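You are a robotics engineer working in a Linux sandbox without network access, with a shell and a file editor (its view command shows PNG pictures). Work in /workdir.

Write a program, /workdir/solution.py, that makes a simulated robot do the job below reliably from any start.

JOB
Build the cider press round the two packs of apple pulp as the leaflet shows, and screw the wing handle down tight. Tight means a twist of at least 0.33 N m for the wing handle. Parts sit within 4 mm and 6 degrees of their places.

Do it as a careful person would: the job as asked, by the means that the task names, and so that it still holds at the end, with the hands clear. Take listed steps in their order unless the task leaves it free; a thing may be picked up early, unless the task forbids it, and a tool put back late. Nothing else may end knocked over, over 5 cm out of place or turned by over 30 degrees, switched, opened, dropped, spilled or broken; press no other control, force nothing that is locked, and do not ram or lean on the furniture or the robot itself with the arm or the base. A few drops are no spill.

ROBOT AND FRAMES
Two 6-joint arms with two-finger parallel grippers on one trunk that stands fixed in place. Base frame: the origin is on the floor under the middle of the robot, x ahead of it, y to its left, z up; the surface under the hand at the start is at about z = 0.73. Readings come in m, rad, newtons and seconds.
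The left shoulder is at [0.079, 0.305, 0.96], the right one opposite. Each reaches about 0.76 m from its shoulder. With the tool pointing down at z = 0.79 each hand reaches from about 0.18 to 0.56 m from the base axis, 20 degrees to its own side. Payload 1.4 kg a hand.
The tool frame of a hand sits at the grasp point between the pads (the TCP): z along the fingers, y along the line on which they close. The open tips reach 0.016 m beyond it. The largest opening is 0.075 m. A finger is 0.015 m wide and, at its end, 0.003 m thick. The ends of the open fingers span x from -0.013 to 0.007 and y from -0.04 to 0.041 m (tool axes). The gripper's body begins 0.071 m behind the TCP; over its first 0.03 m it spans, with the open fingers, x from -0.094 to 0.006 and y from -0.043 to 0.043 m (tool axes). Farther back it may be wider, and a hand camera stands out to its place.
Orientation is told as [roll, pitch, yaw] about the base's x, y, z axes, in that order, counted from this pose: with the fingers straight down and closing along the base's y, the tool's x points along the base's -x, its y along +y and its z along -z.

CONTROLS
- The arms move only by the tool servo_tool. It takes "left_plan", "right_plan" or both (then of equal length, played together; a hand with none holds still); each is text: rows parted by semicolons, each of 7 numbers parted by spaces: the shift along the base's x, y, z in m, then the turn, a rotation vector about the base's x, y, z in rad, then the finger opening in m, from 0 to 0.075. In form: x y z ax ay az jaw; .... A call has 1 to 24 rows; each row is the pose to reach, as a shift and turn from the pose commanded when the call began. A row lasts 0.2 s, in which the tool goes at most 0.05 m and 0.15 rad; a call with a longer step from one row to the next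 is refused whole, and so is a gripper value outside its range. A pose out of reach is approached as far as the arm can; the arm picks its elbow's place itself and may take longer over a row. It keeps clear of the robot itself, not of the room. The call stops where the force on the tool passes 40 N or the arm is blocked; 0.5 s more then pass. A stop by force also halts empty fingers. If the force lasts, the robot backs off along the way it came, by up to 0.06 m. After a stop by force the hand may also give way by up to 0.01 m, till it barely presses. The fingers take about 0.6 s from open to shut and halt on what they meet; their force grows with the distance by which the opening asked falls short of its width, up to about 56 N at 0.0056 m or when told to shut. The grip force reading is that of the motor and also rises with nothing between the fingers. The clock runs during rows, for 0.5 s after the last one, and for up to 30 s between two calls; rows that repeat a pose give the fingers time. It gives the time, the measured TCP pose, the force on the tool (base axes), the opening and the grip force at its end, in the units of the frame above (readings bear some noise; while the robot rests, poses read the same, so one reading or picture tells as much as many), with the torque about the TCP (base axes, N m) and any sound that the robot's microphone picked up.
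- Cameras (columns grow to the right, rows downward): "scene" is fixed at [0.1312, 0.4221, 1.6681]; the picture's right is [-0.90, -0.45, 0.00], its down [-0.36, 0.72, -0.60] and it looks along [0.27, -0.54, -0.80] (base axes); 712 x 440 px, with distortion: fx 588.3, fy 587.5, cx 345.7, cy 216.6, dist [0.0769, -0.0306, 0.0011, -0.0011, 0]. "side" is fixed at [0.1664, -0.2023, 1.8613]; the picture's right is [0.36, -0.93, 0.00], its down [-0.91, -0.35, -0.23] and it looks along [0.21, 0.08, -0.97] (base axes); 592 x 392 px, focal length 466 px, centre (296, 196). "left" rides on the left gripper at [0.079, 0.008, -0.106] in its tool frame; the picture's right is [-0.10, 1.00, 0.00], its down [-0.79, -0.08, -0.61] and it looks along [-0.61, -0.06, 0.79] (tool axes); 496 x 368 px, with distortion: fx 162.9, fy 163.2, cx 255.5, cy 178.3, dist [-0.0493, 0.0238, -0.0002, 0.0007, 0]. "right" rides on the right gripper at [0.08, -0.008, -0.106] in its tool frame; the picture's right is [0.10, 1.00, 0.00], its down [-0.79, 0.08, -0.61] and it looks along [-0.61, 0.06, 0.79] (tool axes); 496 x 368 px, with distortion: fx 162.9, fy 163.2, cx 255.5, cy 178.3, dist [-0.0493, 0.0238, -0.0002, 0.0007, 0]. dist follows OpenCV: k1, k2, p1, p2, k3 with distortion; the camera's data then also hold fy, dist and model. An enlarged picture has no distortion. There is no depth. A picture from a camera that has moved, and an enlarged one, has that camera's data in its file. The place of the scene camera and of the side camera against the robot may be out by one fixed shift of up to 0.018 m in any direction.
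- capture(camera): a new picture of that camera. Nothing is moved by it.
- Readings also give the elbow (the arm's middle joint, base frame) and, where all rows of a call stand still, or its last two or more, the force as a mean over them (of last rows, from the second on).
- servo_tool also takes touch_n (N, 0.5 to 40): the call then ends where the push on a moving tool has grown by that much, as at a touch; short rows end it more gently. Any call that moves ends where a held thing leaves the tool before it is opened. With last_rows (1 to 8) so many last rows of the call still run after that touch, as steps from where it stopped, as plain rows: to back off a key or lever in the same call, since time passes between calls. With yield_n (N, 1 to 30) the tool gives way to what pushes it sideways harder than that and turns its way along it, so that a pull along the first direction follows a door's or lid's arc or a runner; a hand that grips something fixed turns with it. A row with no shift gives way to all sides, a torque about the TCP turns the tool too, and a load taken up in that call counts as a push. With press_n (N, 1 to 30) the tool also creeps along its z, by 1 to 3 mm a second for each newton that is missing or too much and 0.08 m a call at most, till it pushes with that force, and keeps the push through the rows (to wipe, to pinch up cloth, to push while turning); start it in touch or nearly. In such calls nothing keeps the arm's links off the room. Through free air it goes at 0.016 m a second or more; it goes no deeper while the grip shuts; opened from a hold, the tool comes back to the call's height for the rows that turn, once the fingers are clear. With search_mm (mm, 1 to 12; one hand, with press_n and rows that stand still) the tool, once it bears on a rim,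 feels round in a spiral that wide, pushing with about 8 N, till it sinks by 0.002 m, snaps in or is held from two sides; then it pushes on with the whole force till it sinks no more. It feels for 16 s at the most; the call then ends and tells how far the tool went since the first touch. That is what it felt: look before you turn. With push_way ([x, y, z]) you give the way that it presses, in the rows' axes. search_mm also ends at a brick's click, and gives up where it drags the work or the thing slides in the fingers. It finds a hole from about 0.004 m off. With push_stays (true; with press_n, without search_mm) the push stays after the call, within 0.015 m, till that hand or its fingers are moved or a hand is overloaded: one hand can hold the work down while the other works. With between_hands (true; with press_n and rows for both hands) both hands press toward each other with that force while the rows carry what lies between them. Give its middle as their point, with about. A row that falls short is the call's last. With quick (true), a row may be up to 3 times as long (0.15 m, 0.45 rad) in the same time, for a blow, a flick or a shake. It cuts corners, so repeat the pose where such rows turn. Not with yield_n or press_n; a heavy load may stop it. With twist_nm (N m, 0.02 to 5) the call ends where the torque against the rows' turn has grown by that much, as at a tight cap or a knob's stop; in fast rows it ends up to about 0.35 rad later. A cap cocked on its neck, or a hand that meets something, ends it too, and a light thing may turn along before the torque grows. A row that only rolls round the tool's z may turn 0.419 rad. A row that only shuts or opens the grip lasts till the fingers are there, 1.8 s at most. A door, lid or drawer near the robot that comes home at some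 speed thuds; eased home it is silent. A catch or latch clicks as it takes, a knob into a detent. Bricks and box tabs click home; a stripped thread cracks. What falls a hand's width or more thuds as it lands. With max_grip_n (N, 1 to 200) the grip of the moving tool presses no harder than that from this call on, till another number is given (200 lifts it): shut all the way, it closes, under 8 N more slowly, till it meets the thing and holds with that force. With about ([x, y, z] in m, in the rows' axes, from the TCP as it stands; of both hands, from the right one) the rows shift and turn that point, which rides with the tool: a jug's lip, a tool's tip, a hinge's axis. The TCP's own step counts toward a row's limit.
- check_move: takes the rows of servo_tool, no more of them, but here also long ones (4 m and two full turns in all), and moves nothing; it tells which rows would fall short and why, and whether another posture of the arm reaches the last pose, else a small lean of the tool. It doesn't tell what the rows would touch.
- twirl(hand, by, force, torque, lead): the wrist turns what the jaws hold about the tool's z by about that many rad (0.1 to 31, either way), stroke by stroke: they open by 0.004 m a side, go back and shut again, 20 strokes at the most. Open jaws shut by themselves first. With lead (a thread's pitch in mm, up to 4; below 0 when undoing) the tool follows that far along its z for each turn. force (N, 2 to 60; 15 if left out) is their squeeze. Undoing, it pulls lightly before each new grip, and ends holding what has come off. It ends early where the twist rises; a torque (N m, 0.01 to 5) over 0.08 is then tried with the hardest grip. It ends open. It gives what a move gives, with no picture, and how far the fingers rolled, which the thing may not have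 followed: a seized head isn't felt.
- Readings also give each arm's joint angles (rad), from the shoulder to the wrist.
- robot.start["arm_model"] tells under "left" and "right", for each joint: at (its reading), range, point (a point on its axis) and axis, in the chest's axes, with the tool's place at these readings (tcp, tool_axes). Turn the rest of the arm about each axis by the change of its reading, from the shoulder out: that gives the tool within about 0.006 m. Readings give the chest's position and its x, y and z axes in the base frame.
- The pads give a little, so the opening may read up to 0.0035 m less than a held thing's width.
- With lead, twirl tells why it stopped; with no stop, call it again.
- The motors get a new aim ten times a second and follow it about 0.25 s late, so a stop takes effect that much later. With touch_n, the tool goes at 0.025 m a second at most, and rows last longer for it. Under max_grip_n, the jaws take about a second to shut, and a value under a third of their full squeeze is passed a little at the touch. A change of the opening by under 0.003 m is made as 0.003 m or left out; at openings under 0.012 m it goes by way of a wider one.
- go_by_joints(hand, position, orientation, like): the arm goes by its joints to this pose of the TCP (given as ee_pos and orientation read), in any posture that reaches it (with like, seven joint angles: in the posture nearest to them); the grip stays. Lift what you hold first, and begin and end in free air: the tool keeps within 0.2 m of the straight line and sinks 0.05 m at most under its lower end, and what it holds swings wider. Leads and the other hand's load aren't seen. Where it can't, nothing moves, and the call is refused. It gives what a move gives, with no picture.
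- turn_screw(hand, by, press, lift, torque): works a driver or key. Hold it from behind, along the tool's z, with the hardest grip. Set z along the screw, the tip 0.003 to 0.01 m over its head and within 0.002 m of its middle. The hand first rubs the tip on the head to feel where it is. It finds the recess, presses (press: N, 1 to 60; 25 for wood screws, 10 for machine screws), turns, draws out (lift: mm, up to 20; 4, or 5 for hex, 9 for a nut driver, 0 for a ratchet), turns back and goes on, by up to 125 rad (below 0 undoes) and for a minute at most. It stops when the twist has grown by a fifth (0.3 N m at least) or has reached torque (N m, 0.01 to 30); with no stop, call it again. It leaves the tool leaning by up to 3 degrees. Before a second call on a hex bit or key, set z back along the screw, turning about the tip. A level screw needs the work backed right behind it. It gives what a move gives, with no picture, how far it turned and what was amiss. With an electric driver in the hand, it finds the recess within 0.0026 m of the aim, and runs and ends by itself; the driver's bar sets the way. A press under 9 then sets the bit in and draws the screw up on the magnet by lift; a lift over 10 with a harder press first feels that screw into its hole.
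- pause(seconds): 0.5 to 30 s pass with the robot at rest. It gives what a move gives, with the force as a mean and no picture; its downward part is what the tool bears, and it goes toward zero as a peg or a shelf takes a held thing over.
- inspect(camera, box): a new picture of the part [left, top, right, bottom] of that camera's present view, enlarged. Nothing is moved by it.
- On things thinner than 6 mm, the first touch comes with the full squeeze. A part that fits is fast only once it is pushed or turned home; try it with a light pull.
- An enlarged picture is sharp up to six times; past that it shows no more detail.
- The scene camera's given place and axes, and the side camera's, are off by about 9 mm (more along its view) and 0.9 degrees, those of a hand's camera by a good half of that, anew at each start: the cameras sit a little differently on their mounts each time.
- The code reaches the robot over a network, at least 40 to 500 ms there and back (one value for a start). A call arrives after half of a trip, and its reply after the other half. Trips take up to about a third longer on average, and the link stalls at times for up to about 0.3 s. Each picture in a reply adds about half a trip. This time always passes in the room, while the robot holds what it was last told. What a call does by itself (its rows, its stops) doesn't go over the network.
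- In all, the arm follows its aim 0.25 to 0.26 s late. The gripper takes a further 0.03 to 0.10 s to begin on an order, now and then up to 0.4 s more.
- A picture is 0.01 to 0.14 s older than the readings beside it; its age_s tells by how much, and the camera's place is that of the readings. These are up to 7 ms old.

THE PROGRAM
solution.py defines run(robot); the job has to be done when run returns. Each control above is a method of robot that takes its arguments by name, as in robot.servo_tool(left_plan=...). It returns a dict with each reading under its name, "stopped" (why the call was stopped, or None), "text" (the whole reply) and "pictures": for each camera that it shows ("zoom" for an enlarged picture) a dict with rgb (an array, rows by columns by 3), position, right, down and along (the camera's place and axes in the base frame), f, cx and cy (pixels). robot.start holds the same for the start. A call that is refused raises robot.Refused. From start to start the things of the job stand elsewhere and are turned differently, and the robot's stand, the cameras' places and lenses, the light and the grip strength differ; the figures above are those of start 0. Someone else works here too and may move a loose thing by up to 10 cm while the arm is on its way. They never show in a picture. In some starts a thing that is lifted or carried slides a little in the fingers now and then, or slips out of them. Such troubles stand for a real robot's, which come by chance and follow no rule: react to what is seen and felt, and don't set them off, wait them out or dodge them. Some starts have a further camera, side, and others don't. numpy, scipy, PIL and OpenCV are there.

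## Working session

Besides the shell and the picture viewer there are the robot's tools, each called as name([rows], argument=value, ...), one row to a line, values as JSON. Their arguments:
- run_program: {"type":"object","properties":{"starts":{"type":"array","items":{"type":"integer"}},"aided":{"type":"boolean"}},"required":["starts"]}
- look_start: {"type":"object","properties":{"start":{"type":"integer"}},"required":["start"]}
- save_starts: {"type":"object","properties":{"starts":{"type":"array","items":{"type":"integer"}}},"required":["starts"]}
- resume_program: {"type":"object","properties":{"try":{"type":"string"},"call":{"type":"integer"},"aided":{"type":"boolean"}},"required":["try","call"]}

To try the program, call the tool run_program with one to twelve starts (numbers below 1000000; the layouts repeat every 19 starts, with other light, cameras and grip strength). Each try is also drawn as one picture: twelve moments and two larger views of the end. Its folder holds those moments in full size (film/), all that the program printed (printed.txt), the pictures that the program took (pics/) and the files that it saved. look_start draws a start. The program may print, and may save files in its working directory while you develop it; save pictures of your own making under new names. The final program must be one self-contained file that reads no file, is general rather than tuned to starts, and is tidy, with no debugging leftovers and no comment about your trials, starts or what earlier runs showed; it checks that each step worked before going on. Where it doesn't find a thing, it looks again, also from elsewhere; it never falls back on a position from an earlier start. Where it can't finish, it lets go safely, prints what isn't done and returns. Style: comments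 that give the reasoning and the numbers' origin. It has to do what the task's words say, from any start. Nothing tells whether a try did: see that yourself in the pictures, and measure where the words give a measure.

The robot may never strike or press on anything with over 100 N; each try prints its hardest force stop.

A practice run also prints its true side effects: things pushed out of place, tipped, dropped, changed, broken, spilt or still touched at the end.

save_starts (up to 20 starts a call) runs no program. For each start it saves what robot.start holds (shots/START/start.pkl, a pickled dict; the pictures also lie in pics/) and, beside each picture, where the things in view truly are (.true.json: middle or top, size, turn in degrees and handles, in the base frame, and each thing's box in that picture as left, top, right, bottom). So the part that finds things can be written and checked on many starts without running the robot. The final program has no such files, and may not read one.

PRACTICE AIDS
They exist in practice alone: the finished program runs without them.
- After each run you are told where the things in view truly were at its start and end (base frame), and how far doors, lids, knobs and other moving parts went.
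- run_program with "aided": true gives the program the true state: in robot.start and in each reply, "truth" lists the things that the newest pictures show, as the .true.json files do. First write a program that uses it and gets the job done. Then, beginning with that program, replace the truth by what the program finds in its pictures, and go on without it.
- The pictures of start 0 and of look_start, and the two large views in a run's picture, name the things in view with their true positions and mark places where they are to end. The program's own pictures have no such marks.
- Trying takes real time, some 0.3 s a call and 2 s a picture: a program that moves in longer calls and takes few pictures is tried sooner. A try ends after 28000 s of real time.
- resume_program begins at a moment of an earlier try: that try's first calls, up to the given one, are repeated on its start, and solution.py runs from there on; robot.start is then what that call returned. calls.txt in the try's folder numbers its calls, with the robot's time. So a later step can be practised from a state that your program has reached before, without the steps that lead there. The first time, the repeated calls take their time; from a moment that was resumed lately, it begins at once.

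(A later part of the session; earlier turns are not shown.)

```bash
cd /workdir; cat src/a_geom.py src/b_kin.py src/c_shape.py
```

```text
import contextlib
import copy
import heapq
import itertools
import math

import cv2
import numpy as np
from scipy.linalg import block_diag
from scipy.spatial.transform import Rotation

UP = np.array([0.0, 0.0, 1.0])
TOOL_DOWN = np.diag([-1.0, 1.0, -1.0])    # tool axes at roll = pitch = yaw = 0
DEG = math.pi / 180


def rot(v):
    """Rotation matrix of a rotation vector."""
    return cv2.Rodrigues(np.asarray(v, float).reshape(3, 1))[0]


def rotvec(R):
    return Rotation.from_matrix(R).as_rotvec()


def rx(a):
    return rot([a, 0, 0])


def ry(a):
    return rot([0, a, 0])


def rz(a):
    return rot([0, 0, a])


def pose(R=None, p=(0, 0, 0)):
    T = np.eye(4)
    if R is not None:
        T[:3, :3] = R
    T[:3, 3] = p
    return T


def inv(T):
    out = T.copy()
    out[..., :3, :3] = np.swapaxes(T[..., :3, :3], -1, -2)
    out[..., :3, 3] = -np.einsum("...ji,...j->...i", T[..., :3, :3], T[..., :3, 3])
    return out


def apply(T, pts):
    """Points moved by one pose, or by each of a stack of poses."""
    shift = T[:3, 3] if T.ndim == 2 else T[:, None, :3, 3]
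    return np.asarray(pts, float) @ np.swapaxes(T[..., :3, :3], -1, -2) + shift


def nudged(T, twist):
    """T shifted and turned by a small twist along and about its own axes."""
    return T @ pose(rot(twist[3:]), twist[:3])


def twist_of(T):
    return np.r_[T[:3, 3], rotvec(T[:3, :3])]


def adjoint(T):
    """Carries a twist from the frame T into the outer frame."""
    A = np.zeros((6, 6))
    A[:3, :3] = A[3:, 3:] = T[:3, :3]
    A[:3, 3:] = np.cross(T[:3, 3], T[:3, :3].T).T
    return A


def turned(T, v, about):
    """T turned by the rotation vector v (outer axes) about the point `about`."""
    R = rot(v)
    return pose(R @ T[:3, :3], R @ (T[:3, 3] - about) + about)


def blend(A, B, s):
    v = rotvec(B[:3, :3] @ A[:3, :3].T)
    return pose(rot(v * s) @ A[:3, :3], A[:3, 3] + s * (B[:3, 3] - A[:3, 3]))


def gap(A, B):
    """Shift and turn (outer axes) that lead from pose A to pose B."""
    return B[:3, 3] - A[:3, 3], rotvec(B[:3, :3] @ A[:3, :3].T)


def unit(v):
    v = np.asarray(v, float)
    return v / (np.linalg.norm(v) + 1e-12)


def norm(v):
    return float(np.linalg.norm(v))


def wrap(a, period=2 * math.pi):
    return (a + period / 2) % period - period / 2


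def yaw_of(T):
    return math.atan2(T[1, 0] - T[0, 1], T[0, 0] + T[1, 1])


def tilt_of(T):
    return math.acos(min(1.0, max(-1.0, T[2, 2])))


def shifted(T, shifts):
    """Copies of the pose or poses T, moved by `shifts` (outer axes)."""
    shifts = np.asarray(shifts, float)
    out = np.broadcast_to(T, np.broadcast_shapes(T.shape[:-2], shifts.shape[:-1]) + (4, 4)).copy()
    out[..., :3, 3] += shifts
    return out




# ---------------------------------------------------------------- kinematics
# Link lengths from robot.start["arm_model"], turned back to the posture with an
# upright upper arm and the tool straight down. Joint angles are counted from
# that posture and have the same sense on both arms: swivel, shoulder, elbow,
# wrist pitch, wrist yaw, roll.
SWIVEL_X, SWIVEL_Y, SHOULDER_OUT, SHOULDER_Z = 0.06, 0.3, 0.02, 0.96
UPPER, FORE, FORE_UP = 0.264, 0.245, 0.06
WRIST, TOOL_LEN, TOOL_OFF = 0.074, 0.1663, 0.044
FORE_LEN, FORE_ANGLE = math.hypot(FORE, FORE_UP), math.atan2(FORE_UP, FORE)
Q_LOW = np.array([-2.58, -1.535, -1.32, -3.106, -1.535, -2.059])
Q_HIGH = np.array([2.58, 2.059, 1.483, -0.035, 1.535, 2.059])
JOINT_AXES = [2, 1, 1, 1, 0, 2]
LINKS = [(SHOULDER_OUT, 0, 0), (0, 0, UPPER), (FORE, 0, FORE_UP), (0, 0, -WRIST), (0, 0, 0), (-TOOL_OFF, 0, -TOOL_LEN)]
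SIDE = {"left": 1, "right": -1}


def joints_of(hand, reading):
    s, h = SIDE[hand], math.pi / 2
    a = reading
    return np.array([-s * a[0], a[1], a[3] - h, a[4] - h, s * (a[5] - h), s * a[6]])


def links(hand, q):
    """Frames [..., 7, 4, 4] of the six joints, each after its turn, and of the tool."""
    q = np.asarray(q, float)
    T = pose(None, [SWIVEL_X, SIDE[hand] * SWIVEL_Y, SHOULDER_Z])
    frames = []
    for n, (k, link) in enumerate(zip(JOINT_AXES, LINKS)):
        i, j = (k + 1) % 3, (k + 2) % 3
        turn = np.tile(np.eye(4), q.shape[:-1] + (1, 1))
        turn[..., i, i] = turn[..., j, j] = np.cos(q[..., n])
        turn[..., j, i], turn[..., i, j] = np.sin(q[..., n]), -np.sin(q[..., n])
        frames.append(T @ turn)
        T = frames[-1] @ pose(None, link)
    return np.stack(frames + [T @ pose(TOOL_DOWN)], -3)


def fk(hand, q):
    return links(hand, q)[..., 6, :, :]


def joint_twists(hand, q):
    """The twist (base frame, about its origin) of the tool for a unit turn of each joint, as columns."""
    frames = links(hand, q)
    axes = frames[np.arange(6), :3, JOINT_AXES]
    return np.c_[np.cross(frames[:6, :3, 3], axes), axes].T


def ik(hand, T, bias=np.zeros(6)):
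    """Joint angles (elbow up) for tool poses T[..., 4, 4], and the reserve of each.

    The reserve is the smallest distance to a joint's limit or to the stretched
    elbow, in rad; it is negative for a pose out of reach. The limits hold for
    the motors' readings, which are short of the true angles by `bias`.
    """
    x, z, p = T[..., :3, 0], T[..., :3, 2], T[..., :3, 3]
    w = p - TOOL_OFF * x - TOOL_LEN * z
    dx, dy = w[..., 0] - SWIVEL_X, w[..., 1] - SIDE[hand] * SWIVEL_Y
    swivel = np.arctan2(dy, dx)
    c, s = np.cos(swivel), np.sin(swivel)
    zu, zv = c * z[..., 0] + s * z[..., 1], c * z[..., 1] - s * z[..., 0]
    pitch = np.arctan2(-zu, -z[..., 2])
    yaw = np.arcsin(np.clip(zv, -1, 1))
    u = np.hypot(dx, dy) - SHOULDER_OUT + WRIST * np.sin(pitch)
    h = w[..., 2] - SHOULDER_Z + WRIST * np.cos(pitch)
    span = np.hypot(u, h)
    bend = np.arccos(np.clip((span ** 2 - UPPER ** 2 - FORE_LEN ** 2) / (2 * UPPER * FORE_LEN), -1, 1))
    shoulder = np.arctan2(u, h) - np.arctan2(FORE_LEN * np.sin(bend), UPPER + FORE_LEN * np.cos(bend))
    elbow = bend - (math.pi / 2 - FORE_ANGLE)
    xu, xv = c * x[..., 0] + s * x[..., 1], c * x[..., 1] - s * x[..., 0]
    ahead = np.cos(pitch) * xu - np.sin(pitch) * x[..., 2]
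    above = np.sin(pitch) * xu + np.cos(pitch) * x[..., 2]
    roll = np.arctan2(-(np.cos(yaw) * xv + np.sin(yaw) * above), -ahead)
    q = np.stack([swivel, shoulder, elbow, pitch - shoulder - elbow, yaw, roll], -1)
    reserve = np.minimum(q - bias - Q_LOW, Q_HIGH - q + bias).min(-1)
    reserve = np.minimum(reserve, bend - bias[2] - 0.25 - 10 * np.maximum(span - UPPER - FORE_LEN, 0))
    # With the wrist near the swivel's axis the joints wander.
    return q, np.minimum(reserve, 4 * (np.hypot(dx, dy) - 0.09))


# -------------------------------------------------------------------- shapes
class Convex:
    """The points with normals @ x <= offsets, and within `radius` of an upright axis if given."""

    def __init__(self, normals, offsets, radius=None, centre=(0, 0)):
        self.normals, self.offsets = np.array(normals, float), np.array(offsets, float)
        self.radius, self.centre = radius, np.array(centre, float)

    def span(self, origin, rays):
        """Where the rays origin + t * rays go in and come out."""
        along = rays @ self.normals.T
        along = np.where(np.abs(along) < 1e-12, 1e-12, along)
        t = (self.offsets - self.normals @ origin) / along
        enter, leave = np.where(along < 0, t, -1e9).max(1), np.where(along > 0, t, 1e9).min(1)
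        if self.radius:
            o, d = origin[:2] - self.centre, rays[:, :2]
            a, b = (d * d).sum(1) + 1e-15, d @ o
            root = np.sqrt(np.maximum(b * b - a * (o @ o - self.radius ** 2), 0))
            enter, leave = np.maximum(enter, (-b - root) / a), np.minimum(leave, (-b + root) / a)
        return enter, leave

    def distance(self, pts):
        """Signed distance of points, a lower bound near the corners."""
        d = (pts @ self.normals.T - self.offsets).max(-1)
        if self.radius:
            d = np.maximum(d, np.linalg.norm(pts[..., :2] - self.centre, axis=-1) - self.radius)
        return d


def slab(z0, z1, radius=None, centre=(0, 0)):
    return Convex([-UP, UP], [-z0, z1], radius, centre)


def oblong(x0, x1, y0, y1, yaw=0.0):
    return np.array([[x0, y0], [x1, y0], [x1, y1], [x0, y1]]) @ rz(yaw)[:2, :2].T


def bow(radius, flat, z, facets):
    """Corners of the part of a circle beyond x = flat."""
    a = np.linspace(-1, 1, facets + 1) * math.acos(flat / radius)
    return np.c_[radius * np.cos(a), radius * np.sin(a), np.full(len(a), z)]


class Shape:
    """A part as solids (each less an optional hollow) and as samples of its edges.

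    An edge sample is a row of: point, tangent, the normals of its two faces,
    the radius to which the edge is rounded, the number of its stretch, and how it
    shows: 0 always, 1 only as a contour, 2 never.
    """

    def __init__(self, step=0.002):
        self.step = step
        self.solids, self.barrels, self.edges = [], [], np.zeros((0, 15))

    def add_edge(self, pts, tangent, n1, n2, bevel, soft=0):
        rows = np.zeros((len(pts), 15))
        rows[:, 0:3], rows[:, 3:6], rows[:, 6:9], rows[:, 9:12] = pts, tangent, n1, n2
        # Samples share a number, and so their errors, in stretches of about 20 mm.
        stretch = np.arange(len(pts)) * max(1, round(len(pts) * self.step / 0.02)) // len(pts)
        rows[:, 12], rows[:, 13], rows[:, 14] = bevel, len(self.edges) + stretch, soft
        self.edges = np.vstack([self.edges, rows])

    def line(self, a, b, n1, n2, bevel=0.0, soft=0):
        a, b = np.array(a, float), np.array(b, float)
        n = max(1, int(norm(b - a) / self.step + 0.137))
        self.add_edge(a + np.outer((np.arange(n) + 0.5) / n, b - a), unit(b - a), n1, n2, bevel, soft)

    def arc(self, radius, z, face, side=1, bevel=0.0, centre=(0, 0)):
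        n = max(16, int(2 * math.pi * radius / self.step + 0.137))
        a = 2 * math.pi * (np.arange(n) + 0.5) / n
        out = np.c_[np.cos(a), np.sin(a), np.zeros(n)]
        self.add_edge(radius * out + [*centre, z], np.cross(UP, out), side * out, face * UP, bevel)

    def walls(self, outline, z0, z1, bevel=0.0, side=1, edges="tbv"):
        """Top, bottom and vertical edges of an upright prism; returns the prism."""
        pts = np.c_[outline, np.zeros(len(outline))]
        normals = [unit(np.cross(b - a, UP)) for a, b in zip(pts, np.roll(pts, -1, 0))]
        for k, (a, b) in enumerate(zip(pts, np.roll(pts, -1, 0))):
            n, before = side * normals[k], side * normals[k - 1]
            if "t" in edges:
                self.line(a + z1 * UP, b + z1 * UP, n, UP, bevel)
            if "b" in edges:
                self.line(a + z0 * UP, b + z0 * UP, n, -UP, bevel)
            if "v" in edges:
                self.line(a + z0 * UP, a + z1 * UP, n, before, bevel)
        return Convex(normals + [-UP, UP], [n @ a for n, a in zip(normals, pts)] + [-z0, z1])

    def prism(self, outline, z0, z1, bevel=0.0, edges="tbv", hollow=None):
        self.solids.append((self.walls(outline, z0, z1, bevel, 1, edges), hollow))

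    def bore(self, radius, z0, z1, bevel=0.0, edges="tb"):
        for key, z, face in (("t", z1, 1), ("b", z0, -1)):
            if key in edges:
                self.arc(radius, z, face, -1, bevel)
        return slab(z0 - 1e-4, z1 + 1e-4, radius)

    def cylinder(self, radius, z0, z1, bevel=0.0, edges="tbv", hollow=None, centre=(0, 0)):
        for key, z, face in (("t", z1, 1), ("b", z0, -1)):
            if key in edges:
                self.arc(radius, z, face, 1, bevel, centre)
        if "v" in edges:
            self.barrels.append((radius, z0 + bevel, z1 - bevel, centre))
        self.solids.append((slab(z0, z1, radius, centre), hollow))

    def loft(self, rings, bevel=0.0, crease=0.8):
        """A convex body through rings of corners (anticlockwise about the way they are stacked).

        Edges whose faces meet at less than `crease` rad count only as contours.
        """
        rings = np.array(rings, float)
        after = np.roll(rings, -1, 1)
        sides = np.cross(after[1:] - rings[:-1], rings[1:] - after[:-1])
        sides /= np.linalg.norm(sides, axis=2, keepdims=True)
        ends = [sign * unit(np.cross(rings[k], after[k]).sum(0)) for sign, k in ((-1, 0), (1, -1))]
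        for i, j in np.ndindex(rings.shape[:2]):
            below = sides[i - 1, j] if i else ends[0]
            above = sides[i, j] if i < len(sides) else ends[1]
            edges = [(after[i, j], below, above)]
            if i < len(sides):
                edges.append((rings[i + 1, j], sides[i, j], sides[i, j - 1]))
            for end, n1, n2 in edges:
                self.line(rings[i, j], end, n1, n2, bevel, n1 @ n2 > math.cos(crease))
        normals = np.vstack([sides.reshape(-1, 3), ends])
        self.solids.append((Convex(normals, (rings.reshape(-1, 3) @ normals.T).max(0)), None))

    def done(self):
        """Work out the bounding box and the points by which contact is tested."""
        pts = [self.edges[:, :3]]
        for radius, z0, z1, centre in self.barrels:
            n = max(6, int(2 * math.pi * radius / 0.012))
            a, z = np.meshgrid(2 * math.pi * np.arange(n) / n, np.arange(z0, z1, 0.005))
            pts.append(np.c_[radius * np.cos(a.ravel()) + centre[0], radius * np.sin(a.ravel()) + centre[1], z.ravel()])
        pts = np.vstack(pts)
        self.low, self.high = pts.min(0), pts.max(0)
        self.middle, self.radius = (self.low + self.high) / 2, norm(self.high - self.low) / 2
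        self.corners = np.array([np.where(k, self.high, self.low) for k in np.ndindex(2, 2, 2)])
        self.points = pts[np.unique(np.round(pts / max(0.004, self.step)), axis=0, return_index=True)[1]]
        return self

    def outline(self, eye):
        """The edge samples that face the eye: points, tangents, edge numbers, the points before rounding."""
        e = self.edges
        ray = e[:, :3] - eye
        front1, front2 = (ray * e[:, 6:9]).sum(1) < 0, (ray * e[:, 9:12]).sum(1) < 0
        contour = front1 != front2
        # A rounded edge shows its contour, or its highlight, a little inside the sharp corner.
        middle = e[:, 6:9] + e[:, 9:12]
        out = np.where(contour[:, None], np.cross(ray, e[:, 3:6]), middle)
        out *= (np.where((out * middle).sum(1) < 0, -1, 1) / (np.linalg.norm(out, axis=1) + 1e-12))[:, None]
        inset = middle / np.maximum(1 + (e[:, 6:9] * e[:, 9:12]).sum(1), 0.3)[:, None]
        seen = (contour & (e[:, 14] < 2)) | (front1 & (e[:, 14] == 0))
        parts = [np.c_[e[:, :3] + e[:, 12:13] * (out - inset), e[:, 3:6], e[:, 13], e[:, :3]][seen]]
        for k, (radius, z0, z1, centre) in enumerate(self.barrels):
            to_eye = eye[:2] - centre
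            n = max(1, int((z1 - z0) / self.step + 0.137))
            for side in (-1, 1):
                a = math.atan2(to_eye[1], to_eye[0]) + side * math.acos(min(1, radius / (norm(to_eye) + 1e-9)))
                x, y = centre[0] + radius * math.cos(a), centre[1] + radius * math.sin(a)
                rows = np.tile([x, y, 0, 0, 0, 1, -100.0 * (2 * k + 1 + (side > 0)), x, y, 0], (n, 1))
                rows[:, 2] = rows[:, 9] = z0 + (z1 - z0) * (np.arange(n) + 0.5) / n
                parts.append(rows)
        rows = np.vstack(parts)
        return rows[:, :3], rows[:, 3:6], rows[:, 6], rows[:, 7:]

    def depth(self, origin, rays, graze=0.0):
        """First t at which each of the unit rays is inside the part for longer than `graze`."""
        first = np.full(len(rays), 1e9)
        to_middle = self.middle - origin
        near = np.nonzero(to_middle @ to_middle - (rays @ to_middle) ** 2 < self.radius ** 2)[0]
        for solid, hollow in self.solids if len(near) else ():
            enter, leave = solid.span(origin, rays[near])
            enter = np.maximum(enter, 0)
            if hollow is not None:
                h0, h1 = hollow.span(origin, rays[near])
                enter = np.where((h0 <= enter + graze) & (h1 > enter), h1, enter)
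            first[near] = np.where(leave - enter > graze, np.minimum(first[near], enter), first[near])
        return first

    def distance(self, pts):
        d = np.full(pts.shape[:-1], 1e9)
        for solid, hollow in self.solids:
            ds = solid.distance(pts)
            d = np.minimum(d, ds if hollow is None else np.maximum(ds, -hollow.distance(pts)))
        return d


def clearance(a, poses_a, b, poses_b, cap):
    """The gap between two shapes, up to `cap`, for each pair of poses [n, 4, 4] or [4, 4]."""
    a_in_b = (inv(poses_b) @ poses_a).reshape(-1, 4, 4)
    gaps = np.full(len(a_in_b), cap)
    sides = ((a, b, a_in_b), (b, a, inv(a_in_b)))
    near = np.ones(len(gaps), bool)
    for one, other, T in sides:
        box = apply(T, one.corners)
        near &= ((box.min(1) < other.high + cap) & (box.max(1) > other.low - cap)).all(1)
    near = np.nonzero(near)[0]
    for chunk in np.array_split(near, len(near) // 200 + 1) if len(near) else ():
        for one, other, T in sides:
            pts = apply(T[chunk], one.points)
            k, j = np.nonzero(((pts > other.low - cap) & (pts < other.high + cap)).all(2))
            np.minimum.at(gaps, chunk[k], other.distance(pts[k, j]))
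    return gaps
```

```bash
cd /workdir; cat src/e_parts.py
```

```text
# --------------------------------------------------------------------- parts
# All sizes are in metres and come from fitting these outlines to close pictures
# of the parts. Each part's frame has z up as it is fitted in the press, with its
# origin in the bottom face; round parts, packs and plates have it on their axis.
TABLE_Z, BOARD = 0.73, 0.008
SLOT_R, SLOT_TOP, PAN_FLOOR, SPINDLE_TOP = 0.0616, 0.047, 0.030, 0.2155
STAVE = np.array([0.011, 0.042, 0.115])
PACK_R, PACK_FLAT, PACK_H = 0.0482, 0.0082, 0.094
HOOP_LIP, PLATE_H, BLOCK_H, COLLAR_H, WING_H = 0.015, 0.037, 0.024, 0.014, 0.030
GROOVES = (np.arange(4) - 1.5) * 0.055 + 0.0325
RACK_PLACES = [(x, y, BOARD) for x in GROOVES for y in (-0.045, 0.045)]


def pan_shape():
    """The spindle is the z axis, the spout points along -x and the rib runs along y."""
    s = Shape(0.003)
    s.arc(0.1006, 0.0447, 1, -1, 0.001)
    s.cylinder(0.107, 0.0275, 0.0447, 0.001, hollow=slab(PAN_FLOOR, 1, 0.1006))
    s.cylinder(0.0059, PAN_FLOOR, SPINDLE_TOP - 0.004, edges="v")
    s.cylinder(0.0042, SPINDLE_TOP - 0.004, SPINDLE_TOP, edges="t")
    for k in range(8):
        a = (k + 0.5) * math.pi / 4
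        slot = s.walls(oblong(0.0563, 0.067, -0.0211, 0.0211, a), PAN_FLOOR, SLOT_TOP + 1e-5, 0.0006, -1, "t")
        s.prism(oblong(0.0526, 0.072, -0.0246, 0.0246, a), PAN_FLOOR, SLOT_TOP, 0.0006, "t", slot)
    for a in (0, math.pi):
        s.prism(oblong(-0.0044, 0.0044, 0.007, 0.052, a), PAN_FLOOR, 0.0405, 0.0008, "t")
    gutter = s.walls(oblong(-0.14, -0.1, -0.012, 0.012), 0.026, 0.04, 0.0008, -1, "")
    s.prism(oblong(-0.1317, -0.1, -0.0157, 0.0157), 0.022, 0.038, 0.0008, "tbv", gutter)
    for k in range(4):
        a = (k + 0.5) * math.pi / 2
        s.cylinder(0.0135, 0, 0.029, 0, "b", centre=(0.0993 * math.cos(a), 0.0993 * math.sin(a)))
    return s.done()


def box_shape(x0, x1, y0, y1, z0, z1, bevel=0.0, step=0.002):
    s = Shape(step)
    s.prism(oblong(x0, x1, y0, y1), z0, z1, bevel)
    return s.done()


def stave_shape():
    """Both ends are chamfered all round."""
    s, (thick, wide, tall) = Shape(), STAVE * [0.5, 0.5, 1]
    rings = ((0.0016, 0), (0, 0.0032), (0, tall - 0.0032), (0.0016, tall))
    s.loft([np.c_[oblong(cut - thick, thick - cut, cut - wide, wide - cut), [z] * 4] for cut, z in rings], crease=0.3)
    return s.done()


def pack_shape():
    s = Shape(0.003)
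    rings = ((0.0025, 0), (0, 0.008), (0, PACK_H - 0.008), (0.0025, PACK_H))
    s.loft([bow(PACK_R - inset, PACK_FLAT + inset, z, 10) for inset, z in rings])
    return s.done()


def hoop_shape():
    """A skirt that goes round the staves, a lip that rests on them, and two tabs."""
    s = Shape(0.003)
    s.arc(0.0765, 0, -1)
    s.cylinder(0.076, 0, 0.018, 0.003, "tv", s.bore(0.0548, HOOP_LIP, 0.018, 0.0003))
    for a in (0, math.pi):
        s.prism(oblong(-0.0158, 0.0158, 0.0638, 0.0684, a), 0.018, 0.041, 0.0012)
    return s.done()


def plate_shape():
    s = Shape()
    s.loft([bow(0.0515, 0.0078, z, 12) for z in (0, 0.0132)], 0.0003)
    s.prism(oblong(0.0212, 0.0368, -0.0298, 0.0298), 0.0132, PLATE_H, 0.001)
    return s.done()


def block_shape():
    s = Shape()
    s.prism(oblong(-0.046, 0.046, -0.018, 0.018), 0, BLOCK_H, 0.0003, hollow=s.bore(0.0069, 0, BLOCK_H))
    return s.done()


def collar_shape():
    s = Shape()
    s.cylinder(0.019, 0, COLLAR_H, 0.0007, hollow=s.bore(0.0066, 0, COLLAR_H, 0.0007))
    return s.done()


def wing_shape():
    s = Shape()
    s.cylinder(0.015, 0, WING_H, 0.0007, hollow=s.bore(0.0061, 0, WING_H, 0.0005))
    for a in (0, math.pi):
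        s.prism(oblong(-0.0055, 0.0055, 0.012, 0.0485, a), 0.013, WING_H, 0.0025)
    return s.done()


def board_shape(grooves=(), staves=()):
    """A board, with grooves across x, and with staves that stand in them."""
    s = Shape(0.004)
    s.prism(oblong(-0.15, 0.15, -0.115, 0.115), 0, BOARD, 0.0005)
    for x, side in itertools.product(grooves, (-0.0109, 0.0109)):
        s.prism(oblong(x + side - 0.0046, x + side + 0.0046, -0.0795, 0.0795), BOARD, 0.0303, 0.0005, "tv")
    for x, y, z in staves:
        s.prism(oblong(-0.0055, 0.0055, -0.021, 0.021) + [x, y], z, z + STAVE[2], 0.0015, "tv")
    return s.done()


def leaflet_shape():
    """An A3 card that leans back along x by 31 degrees, with its prop behind it."""
    s = Shape(0.012)
    s.loft([[[0.15, y, 0], [0, y, 0], [0.153, y, 0.2546]] for y in (-0.21, 0.21)])
    s.edges[s.edges[:, 0] > 0.601 * s.edges[:, 2] + 0.001, 14] = 2
    return s.done()


def finger_shape(sides, opening=0.0):
    """The fingers on the given sides (+1, -1) of the tool's y axis."""
    s = Shape()
    # In mm: z, then x of the back and of the front, then the thickness.
    layers = [(-57, -90, 10, 22), (-45, -86, 9.4, 17.8), (-35, -60, 8.7, 14.3), (-24, -37.8, 7.9, 10.3),
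              (-12, -27.7, 7, 6.7), (9, -12.1, 5.5, 4.2), (16, -6, 5, 3.2)]
    for side in sides:
        rings = [np.c_[oblong(back, front, *sorted(side * (np.array([0.5, thick]) + 500 * opening))), [z] * 4] / 1000
                 for z, back, front, thick in layers]
        for pair in zip(rings, rings[1:]):
            s.loft(pair)
    # No edge shows where two layers meet, and near its root the finger is only roughly of this shape.
    x, z, level = s.edges[:, 0], s.edges[:, 2], np.abs(s.edges[:, 5]) < 0.01
    s.edges[(level & (z < 0.015)) | (z < -0.045) | ((z < -0.024) & (x < 0)), 14] = 2
    return s.done()


def palm_shape():
    """The gripper's body and motor, in the tool's frame."""
    s = Shape(0.006)
    s.prism(oblong(-0.092, 0.008, -0.044, 0.044), -0.084, -0.057)
    s.cylinder(0.030, -0.2, -0.084, centre=(-TOOL_OFF, 0))
    return s.done()


def stalk_shape():
    """The hand's camera on its stalk, in the tool's frame."""
    s = Shape(0.006)
    s.prism(oblong(-0.02, 0.066, -0.016, 0.016), -0.125, -0.1)
    s.prism(oblong(0.064, 0.101, -0.024, 0.024), -0.131, -0.092)
    return s.done()


FINGERS, PALM, STALK = {side: finger_shape([side]) for side in (1, -1)}, palm_shape(), stalk_shape()
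# Boxes round the upper arm, the forearm and the wrist, each with the joint whose frame it rides in.
LIMBS = [(1, box_shape(-0.035, 0.035, -0.045, 0.045, 0.04, UPPER + 0.04, step=0.015)),
         (2, box_shape(-0.04, FORE + 0.035, -0.04, 0.04, 0.015, FORE_UP + 0.035, step=0.015)),
         (3, box_shape(-0.04, 0.08, -0.036, 0.036, -WRIST - 0.035, 0.035, step=0.012))]

SHOULDER = Shape(0.01)
SHOULDER.cylinder(0.058, -0.085, 0.04, centre=(0.01, 0))
SHOULDER.done()
# The palm, the camera and the limbs are known less well than the fingers, and count as that much larger.
MARGINS = {PALM: 0.002, STALK: 0.003, **{shape: 0.006 for _, shape in LIMBS}}


def hand_bodies(tool, opening):
    """Shapes and poses of the two fingers, the palm and the camera."""
    across = tool[..., :3, 1] * np.asarray(opening)[..., None] / 2
    return [(FINGERS[side], shifted(tool, side * across)) for side in FINGERS] + [(PALM, tool), (STALK, tool)]


def pinches(points, axis, width, cost=0.0, step=7.5):
    """Grips at `points` that close along the level `axis`, coming from every direction round it."""
    grips = []
    for point in np.array(points, float).reshape(-1, 3) / 1000:
        for angle in np.arange(-180, 180, step) * DEG:
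            along = rot(np.multiply(axis, angle)) @ -UP
            # The middle of a pad's flat end lies 6 mm beyond the TCP.
            grips.append((pose(np.c_[np.cross(axis, along), axis, along], point - 0.006 * along), width / 1000, cost))
    return grips


class Kind:
    """A sort of part: its shape, the turns that leave it looking the same, and the ways to hold it.

    `rough` is how closely its outline follows the model.
    """

    def __init__(self, name, shape, symmetry=1, grips=(), rough=0.0003):
        self.name, self.shape, self.rough = name, shape, rough
        self.turns = np.array([pose(rz(2 * math.pi * k / symmetry)) for k in range(symmetry)])
        if grips:
            tools, widths, costs = map(np.array, zip(*grips))
            gaps = [clearance(body, poses, shape, np.eye(4), 0.003) for body, poses in hand_bodies(tools, widths + 0.006)]
            free = np.min(gaps, 0) > 0.0015
            self.tools, self.widths, self.costs = tools[free], widths[free], costs[free]


def part_kinds():
    """Points are in mm in the part's frame; a grip costs more the less firmly it holds."""
    x, y = np.eye(3)[:2]
    stave, pack, hoop, plate, block, collar, wing = ([] for _ in range(7))
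    for z, cost in ((111, 1.0), (106, 0.4), (98, 0.1), (85, 0.1), (65, 0.2), (48, 0.3)):
        stave += pinches([0, 0, z], y, 42, cost + 0.3) + pinches([0, 0, z], x, 11, cost)
        stave += pinches([[0, -12, z], [0, 12, z]], x, 11, cost + 0.3, 15)
    hoop += pinches([0, 66, 32], y, 5.3) + pinches([0, 66, 32], -y, 5.3)
    for sign in (1, -1):
        for off, width, cost in ((0, 40, 0), (10, 39.7, 0.1), (17, 38.5, 0.4), (23, 37, 1.0)):
            for side in {off, -off}:
                pack += pinches([[8.2 + width / 2, side, z] for z in (84, 74, 55)], sign * x, width, cost)
        for a in np.arange(-60, 61, 20) * DEG:
            hoop += pinches(rz(a) @ [66, 0, 13], sign * rz(a) @ x, 21, 0.8, 15)
        for off, cost in ((0, 0), (11, 0.2), (21, 0.5)):
            plate += pinches([[29, side, 28] for side in {off, -off}], sign * x, 15.6, cost)
        plate += pinches([29, 0, 28], sign * y, 59.6, 0.2)
    for off, cost in ((0, 0), (14, 0.2), (28, 0.6)):
        block += pinches([[side, 0, 15] for side in {off, -off}], y, 36, cost)
    for z, cost in ((10, 0), (12, 0.2), (14, 0.6)):
        collar += pinches([0, 0, z], y, 38, cost)
    wing += pinches([0, 0, 16], x, 30) + pinches([0, 0, 22], x, 30, 0.2)
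    wing += pinches([[0, 30, 22], [0, -30, 22]], x, 11, 0.5)
    return {kind.name: kind for kind in (
        Kind("pan", pan_shape()), Kind("leaflet", leaflet_shape(), rough=0.002),
        Kind("board", board_shape(), rough=0.0006), Kind("rack", board_shape(GROOVES), rough=0.0006),
        Kind("full rack", board_shape(GROOVES, RACK_PLACES), rough=0.0008),
        Kind("stave", stave_shape(), 2, stave), Kind("pack", pack_shape(), 1, pack, 0.0015),
        Kind("hoop", hoop_shape(), 2, hoop), Kind("plate", plate_shape(), 1, plate),
        Kind("block", block_shape(), 2, block), Kind("collar", collar_shape(), 24, collar),
        Kind("wing", wing_shape(), 2, wing))}
```

```bash
cd /workdir; cat src/d_view.py src/f_belief.py src/g_arm.py
```

```text
# ------------------------------------------------------------------ pictures
def colour_of(rgb):
    """Brightness and two colour differences, the latter stressed: shading and wood grain change mostly the first."""
    c = np.log(cv2.GaussianBlur(rgb.astype(np.float32), (0, 0), 0.7) + 60) * 1.35
    r, g, b = c[..., 0], c[..., 1], c[..., 2]
    return np.dstack([(r + g + b) / 3, 1.2 * (r - g), 1.2 * (g - b)])


def edge_field(colour):
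    """Edge direction as a doubled-angle vector, near 1 long on clear edges; clutter averages out."""
    gx, gy = (cv2.Sobel(colour, cv2.CV_32F, *d, scale=1 / 8) for d in ((1, 0), (0, 1)))
    xx, xy, yy = (gx * gx).sum(2), (gx * gy).sum(2), (gy * gy).sum(2)
    level = xx + yy + 1.5 * cv2.GaussianBlur(xx + yy, (0, 0), 3) + 0.015 ** 2
    return np.dstack([xx - yy, 2 * xy]) / level[..., None]


class View:
    """One picture with its lens, and the edge measures taken from it."""

    def __init__(self, picture):
        self.rgb = np.ascontiguousarray(picture["rgb"])
        self.height, self.width = self.rgb.shape[:2]
        self.focal = np.array([picture["f"], picture.get("fy", picture["f"])], float)
        self.centre = np.array([picture["cx"], picture["cy"]], float)
        self.dist = np.array(picture.get("dist", np.zeros(5)), float)
        self.corner = 1.2 * ((self.centre / self.focal) ** 2).sum()
        u, _, vt = np.linalg.svd(np.c_[picture["right"], picture["down"], picture["along"]])
        self.given = pose(u @ vt, picture["position"])
        self.colour = colour_of(self.rgb)
        self.fields = {}

    def enlarged(self, box):
        """The lens, without a picture, that an enlargement of `box` would have."""
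        lens, zoom = copy.copy(self), self.width / (box[2] - box[0])
        lens.focal, lens.centre = self.focal * zoom, (self.centre - box[:2]) * zoom
        return lens

    def project(self, pts):
        """Pixels of points given in the camera's frame."""
        z = np.maximum(pts[..., 2], 1e-3)
        x, y = np.clip(pts[..., 0] / z, -4, 4), np.clip(pts[..., 1] / z, -4, 4)
        if self.dist.any():
            k1, k2, p1, p2, k3 = self.dist
            r2 = x * x + y * y
            tame = np.minimum(r2, self.corner)
            g = 1 + tame * (k1 + tame * (k2 + tame * k3))
            x, y = x * g + 2 * p1 * x * y + p2 * (r2 + 2 * x * x), y * g + p1 * (r2 + 2 * y * y) + 2 * p2 * x * y
        return np.stack([x, y], -1) * self.focal + self.centre - 0.5

    def rays(self, pixels):
        """Directions in the camera's frame (z = 1) of pixels."""
        K = np.array([[self.focal[0], 0, self.centre[0] - 0.5], [0, self.focal[1], self.centre[1] - 0.5], [0, 0, 1]])
        xy = cv2.undistortPoints(np.asarray(pixels, float).reshape(-1, 1, 2), K, self.dist).reshape(-1, 2)
        return np.c_[xy, np.ones(len(xy))]

    def inside(self, px, margin=3):
        return ((px[..., 0] > margin) & (px[..., 0] < self.width - 1 - margin)
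                & (px[..., 1] > margin) & (px[..., 1] < self.height - 1 - margin))

    def field(self, blur):
        if blur not in self.fields:
            self.fields[blur] = cv2.GaussianBlur(edge_field(self.colour), (0, 0), blur) * math.sqrt(1 + blur ** 2 / 2)
        return self.fields[blur]

    def edge_score(self, px, normals, blur):
        """How well the picture's edges at px[hypothesis, sample] run along the model's."""
        px = px.astype(np.float32)
        out = []
        for k in range(0, len(px), 20000):
            out.append(cv2.remap(self.field(blur), px[k:k + 20000], None, cv2.INTER_LINEAR))
        f = np.concatenate(out)
        nx, ny = normals[..., 0], normals[..., 1]
        return f[..., 0] * (nx * nx - ny * ny) + f[..., 1] * 2 * nx * ny

    def edges_near(self, px, normals, reach):
        """Offsets (px) and strengths (0..1) of the picture's edges along each normal."""
        steps = np.arange(-reach - 2, reach + 3, dtype=np.float32)
        line = px[:, None] + steps[None, :, None] * normals[:, None]
        tangent = (normals[:, ::-1] * [-1, 1])[:, None]
        profile = sum(cv2.remap(self.colour, (line + t * tangent).astype(np.float32), None, cv2.INTER_LINEAR,
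                                borderMode=cv2.BORDER_REPLICATE) for t in (-3, -1.5, 0, 1.5, 3)) / 5
        slope = np.linalg.norm(profile[:, 2:] - profile[:, :-2], axis=2) / 2
        before, here, after = slope[:, :-2], slope[:, 1:-1], slope[:, 2:]
        peak = (here > before) & (here >= after)
        offset = steps[2:-2] + np.clip(0.5 * (after - before) / (2 * here - before - after + 1e-9), -0.5, 0.5)
        return offset, peak * here ** 2 / (here ** 2 + 0.025 ** 2 + 0.15 * slope.max(1, keepdims=True) ** 2)
# -------------------------------------------------------------------- belief
class Belief:
    """One Kalman filter over the errors of everything whose pose matters.

    Cameras, arms and things all enrol here. A picture tells how a thing lies
    against a camera; the filter shares the surprise out among them, so the arms
    and cameras get calibrated by the same looks that find the parts.
    """

    def __init__(self):
        self.cov = np.zeros((0, 0))
        self.members = []

    def enrol(self, member, spread):
        start = len(self.cov)
        self.cov = block_diag(self.cov, np.diag(np.square(spread)))
        self.members.append(member)
        return slice(start, len(self.cov))

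    def retire(self, member):
        keep = np.r_[:member.slot.start, member.slot.stop:len(self.cov)]
        self.cov, size = self.cov[np.ix_(keep, keep)], len(self.cov) - len(keep)
        place = self.members.index(member)
        del self.members[place]
        for later in self.members[place:]:
            later.slot = slice(later.slot.start - size, later.slot.stop - size)

    @contextlib.contextmanager
    def trial(self):
        """Whatever is taken in meanwhile is forgotten again."""
        cov, members, states = self.cov.copy(), list(self.members), [dict(vars(member)) for member in self.members]
        yield
        self.cov, self.members = cov, members
        for member, state in zip(members, states):
            vars(member).update(state)

    def relation(self, frame, other):
        """How the twist of `frame` against `other` (None: the base), in its own axes, hangs on the errors."""
        return adjoint(inv(frame.T)) @ (frame.jacobian() - (other.jacobian() if other else 0))

    def spread(self, frame, other):
        H = self.relation(frame, other)
        return H @ self.cov @ H.T

    def fuse(self, frame, other, seen, info, pull=np.zeros(6)):
        """Take in that `frame` lies at `seen` in `other`; info and pull are the fit's curvature and slope."""
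        applied = np.zeros(len(self.cov))
        for _ in range(3):
            H = self.relation(frame, other)
            miss = twist_of(inv(frame.T) @ (other.T if other else np.eye(4)) @ seen)
            PH = self.cov @ H.T
            gain = PH @ np.linalg.inv(np.eye(6) + info @ H @ PH)
            errors = gain @ (info @ (miss + H @ applied) + pull)
            for member in self.members:
                member.correct((errors - applied)[member.slot])
            applied = errors
        self.cov -= gain @ info @ PH.T
        self.cov = (self.cov + self.cov.T) / 2


class Frame:
    """A pose in a parent frame (None: the base), with an uncertain twist in its own axes."""

    def __init__(self, belief, parent, local, spread):
        self.belief, self.parent, self.local = belief, parent, local
        self.slot = belief.enrol(self, spread)

    @property
    def T(self):
        return self.parent.T @ self.local if self.parent else self.local

    def jacobian(self):
        J = self.parent.jacobian() if self.parent else np.zeros((6, len(self.belief.cov)))
        J[:, self.slot] += adjoint(self.T)
        return J

    def correct(self, errors):
        self.local = nudged(self.local, errors)

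    def attach(self, parent):
        """From now on ride with `parent`."""
        H, cov = self.belief.relation(self, parent), self.belief.cov
        self.local = inv(parent.T) @ self.T if parent else self.T
        self.parent = parent
        cov[self.slot] = H @ cov
        cov[:, self.slot] = cov @ H.T

    def loosen(self, spread, axes=None):
        """Allow for an unseen shift and turn along and about `axes` (its own if None)."""
        A = np.eye(6) if axes is None else adjoint(inv(self.T) @ axes)
        self.belief.cov[self.slot, self.slot] += A @ np.diag(np.square(spread)) @ A.T

    def reset(self, parent, local, spread, axes=None):
        """Forget what was known, and start anew."""
        self.parent, self.local = parent, local
        self.belief.cov[self.slot] = self.belief.cov[:, self.slot] = 0
        self.loosen(spread, axes)


def spread6(shift, turn):
    """Six spreads from one or three for the shift (mm) and for the turn (degrees)."""
    return np.r_[np.ones(3) * shift / 1000, np.ones(3) * turn * DEG]


# ---------------------------------------------------------------------- arms
class Trouble(Exception):
    """A step did not go as planned."""


def room(bodies, obstacles, cap=0.012):
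    """For each pose of the moving bodies, the least gap to the obstacles, up to `cap`."""
    boxes = np.array([apply(T, shape.corners) for shape, T in obstacles])
    lows, highs = boxes.min(1), boxes.max(1)
    gaps = np.full(len(bodies[0][1]), cap)
    for shape, poses in bodies:
        extra = MARGINS.get(shape, 0.0)
        box = apply(poses, shape.corners)
        near = ((box.min(1)[:, None] < highs + cap + extra) & (box.max(1)[:, None] > lows - cap - extra)).all(2)
        for k in np.nonzero(near.any(0))[0]:
            rows = np.nonzero(near[:, k] & (gaps > 0))[0]
            if len(rows):
                gaps[rows] = np.minimum(gaps[rows], clearance(shape, poses[rows], *obstacles[k], cap + extra) - extra)
    return gaps


class Arm:
    """One arm: where its tool truly is, and moves to true poses.

    The true joint angles are the read ones plus fixed offsets (the task gives 2
    to 6 degrees at the tool) plus a sag in proportion to the weight's lever about
    each joint; the swivel, which no weight bears on, lags by its backlash instead.
    The whole arm also stands a little shifted and tilted. What is left
    is play, a twist of the tool that fades as it moves. The read angles in turn
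    trail the aim as springs do, and by their friction.
    """

    PLAY = spread6(0.9, 0.17)
    GIVE = 1 / np.array([80, 80, 80, 11, 10, 10])    # rad per N m, from how far the joints trail under a known weight
    HAND_WEIGHT, HAND_CENTRE, BACKLASH = 9.0, np.array([-0.028, 0, -0.1]), 0.002

    def __init__(self, robot, belief, hand):
        self.robot, self.belief, self.hand = robot, belief, hand
        # Offsets, sags, play and stand; means and spreads are from fitting this model to pictures of the pan.
        self.errors = np.r_[np.zeros(6), self.BACKLASH, 0.03, 0.01, 0.05, 0.11, 0.1, np.zeros(12)]
        offsets, sags = [0.012, 0.015, 0.015, 0.065, 0.04, 0.04], [0.0006, 0.015, 0.025, 0.04, 0.04, 0.07]
        self.trim, self.swivel = np.zeros(6), 0.0
        self.slot = belief.enrol(self, np.r_[offsets, sags, self.PLAY, spread6(4, [0.3, 0.7, 0.05])])
        self.foot = pose(None, [SWIVEL_X, SIDE[hand] * SWIVEL_Y, SHOULDER_Z])
        self.reading = self.held = None
        self.load = 0.0, np.zeros(3)    # the weight that the tool bears, and its centre
        self.read(robot.start)
        self.aim, self.jaw = self.reading, 0.075
        # At the start the TCP is only millimetres off its reading, so the shift all but cancels the offsets there.
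        mix = np.eye(24)
        mix[18:21, :6] = -(adjoint(pose(None, -self.T[:3, 3])) @ joint_twists(hand, self.q))[:3]
        belief.cov[self.slot, self.slot] = mix @ belief.cov[self.slot, self.slot] @ mix.T

    def read(self, reply, aims=()):
        self.angles = joints_of(self.hand, reply[self.hand + "_joint angles"])
        turn = Rotation.from_euler("xyz", reply[self.hand + "_orientation"]).as_matrix()
        # The pose and the joint angles are read with separate noise, so their mean is better than either.
        reading = blend(pose(turn @ TOOL_DOWN, reply[self.hand + "_ee_pos"]), fk(self.hand, self.angles), 0.4)
        self.opening = reply[self.hand + "_finger_gap"]
        self.force, self.torque = (np.array(reply[self.hand + key]) for key in ("_wrist_force", "_wrist_torque"))
        if self.reading is not None:
            shift, turn = gap(self.reading, reading)
            keep = math.exp(-norm(shift) / 0.08 - norm(turn) / 0.4 - 0.06 * (norm(shift) > 0.00025))
            play, cov = slice(self.slot.start + 12, self.slot.start + 18), self.belief.cov
            self.errors[12:18] *= keep
            cov[play] *= keep
            cov[:, play] *= keep
            cov[play, play] += np.diag(self.PLAY ** 2) * (1 - keep ** 2)
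        self.reading = reading
        self.swing(ik(self.hand, np.array([*aims, reading]))[0][:, 0])
        self.levers = self.levers_at(self.angles)
        self.residue = inv(fk(self.hand, self.angles)) @ reading
        self.correct(0)

    def swing(self, angles):
        """Follow the swivel's outer side through the motor's angles; it only moves once the backlash is taken up."""
        for angle in [*angles[np.abs(angles - angles[-1]) > 0.015], angles[-1]]:
            self.swivel = np.clip(self.swivel, angle - self.BACKLASH, angle + self.BACKLASH)
        self.slack = (self.swivel - angles[-1]) / self.BACKLASH

    def torques(self, q, force, point, twist=np.zeros(3)):
        """The joint torques with which `point` (tool frame) exerts a force and a twist (base axes)."""
        return joint_twists(self.hand, q).T @ np.r_[force, np.cross(apply(fk(self.hand, q), point), force) + twist]

    def levers_at(self, q):
        weight, centre = self.load
        levers = self.torques(q, -UP, self.HAND_CENTRE) + self.torques(q, -UP * weight / self.HAND_WEIGHT, centre)
        return np.r_[self.slack, levers[1:]]

    def correct(self, errors):
        self.errors = self.errors + errors
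        self.q = self.angles + self.errors[:6] + self.errors[6:12] * self.levers
        self.stand = nudged(self.foot, self.errors[18:]) @ inv(self.foot)
        self.T = nudged(self.tool_at(self.q) @ self.residue, self.errors[12:18])

    def jacobian(self):
        J, twists = np.zeros((6, len(self.belief.cov))), adjoint(self.stand) @ joint_twists(self.hand, self.q)
        J[:, self.slot] = np.c_[twists, twists * self.levers, adjoint(self.T), adjoint(self.stand @ self.foot)]
        return J

    def tool_at(self, q):
        return self.stand @ fk(self.hand, q)

    def solve(self, T):
        """The true joint angles for true tool poses, and their reserve."""
        return ik(self.hand, inv(self.stand) @ T, self.q - self.angles)

    def bodies(self, q=None, opening=None, tool=None):
        """Shapes and poses of the fingers, palm, camera and limbs, now or at other joint angles."""
        frames = self.stand @ links(self.hand, self.q if q is None else q)
        if tool is None:
            tool = self.T if q is None else frames[..., 6, :, :]
        return (hand_bodies(tool, self.opening if opening is None else opening)
                + [(shape, frames[..., joint, :, :]) for joint, shape in LIMBS])

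    def room(self, q, opening, obstacles, cap, load=None):
        """For each posture, the least gap to the obstacles and to the arm's own root; `load` is a shape and its grip."""
        bodies = self.bodies(q, np.broadcast_to(opening, len(q)))
        carried = [(load[0], bodies[2][1] @ load[1])] if load else []
        gaps = room(bodies + carried, obstacles, cap)
        for shape, poses in bodies[:4] + carried:
            for own in ((SHOULDER, self.stand @ links(self.hand, q)[:, 0]), bodies[4]):
                gaps = np.minimum(gaps, clearance(shape, poses, *own, cap))
        return gaps

    def command(self, q):
        """The joint aims that, but for friction, hold the load at the true angles q."""
        read = q - self.errors[:6] - self.errors[6:12] * self.levers_at(q - (self.q - self.angles))
        return read + self.GIVE * self.torques(q, UP * self.load[0], self.load[1])

    def aim_for(self, T, force=np.zeros(3), point=np.zeros(3), twist=np.zeros(3)):
        """The aim that has the tool at the true pose T, pushing with `force` at `point` and twisting."""
        q = self.solve(T)[0]
        return fk(self.hand, self.command(q) + self.trim + self.GIVE * self.torques(q, force, point, twist))

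    def retrim(self):
        """In free air, put down to friction whatever the tool now trails its aim."""
        self.trim = np.clip(ik(self.hand, self.aim)[0] - self.command(self.solve(self.T)[0]), -0.04, 0.04)

    def run(self, aims, **options):
        """Command a row for each of `aims`; returns why it stopped, or None."""
        for k in range(0, len(aims), 24):
            rows = [np.r_[np.concatenate(gap(self.aim, T)), self.jaw] for T in aims[k:k + 24]]
            plan = "; ".join(" ".join(f"{value:.5f}" for value in row) for row in rows)
            reply = self.robot.servo_tool(**{self.hand + "_plan": plan}, **options)
            self.read(reply, [] if reply["stopped"] else aims[k:k + 24])
            stopped = reply["stopped"] or ("out of reach" if f"{self.hand} hand out of reach" in reply["text"] else None)
            self.aim = self.reading if stopped else aims[k:k + 24][-1]
            if stopped:
                return stopped
        return None

    def paced(self, aims, pace):
        """Rows from the present aim through `aims`, of at most `pace` m and 4 rad a metre of it, easing in and out."""
        aims = [self.aim, *aims]
        steps = [max(norm(d) / pace, norm(w) / min(0.14, 4 * pace + 0.02), 1e-6)
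                 for d, w in map(gap, aims, aims[1:])]
        marks = np.r_[0, np.cumsum(steps)]
        n = math.ceil(marks[-1] + (1.0 if marks[-1] > 1 else 0))
        speed = np.ones(n)
        speed[[0, -1]] = 0.5 if n > 2 else 1
        rows = []
        for mark in np.cumsum(speed) / speed.sum() * marks[-1]:
            k = min(np.searchsorted(marks, mark) - 1, len(steps) - 1)
            rows.append(blend(aims[k], aims[k + 1], (mark - marks[k]) / steps[k]))
        return rows

    def move(self, aims, pace):
        # The wrist still creeps for some tenths of a second, which would spoil the next picture.
        stopped = self.run(self.paced(aims, pace) + [aims[-1]] * 2)
        if stopped:
            raise Trouble(f"the {self.hand} arm was stopped: {stopped}")

    def follow(self, path):
        """Go through true joint angles in free air."""
        self.trim = np.zeros(6)
        self.move([fk(self.hand, self.command(q)) for q in path], 0.03 if self.held else 0.042)

    def line(self, T, pace=0.015, **push):
        """Go straight to the true pose T."""
        shift, turn = gap(self.T, T)
        n = 1 + int(norm(shift) / 0.03 + norm(turn) / 0.2)
        self.move([self.aim_for(blend(self.T, T, (k + 1) / n), **push) for k in range(n)], pace)

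    def settle(self, T, within=0.0012, point=np.zeros(3), tries=4):
        """Go straight to T in free air, and on till `point` (tool frame) is `within` of its place."""
        for _ in range(tries):
            self.retrim()
            if norm(apply(self.T, point) - apply(T, point)) < within and norm(gap(self.T, T)[1]) < 8 * within:
                break
            self.line(T)

    def fingers(self, opening, **options):
        self.jaw = min(0.075, max(0.0, opening))
        self.run([self.aim] * 2, **options)
```

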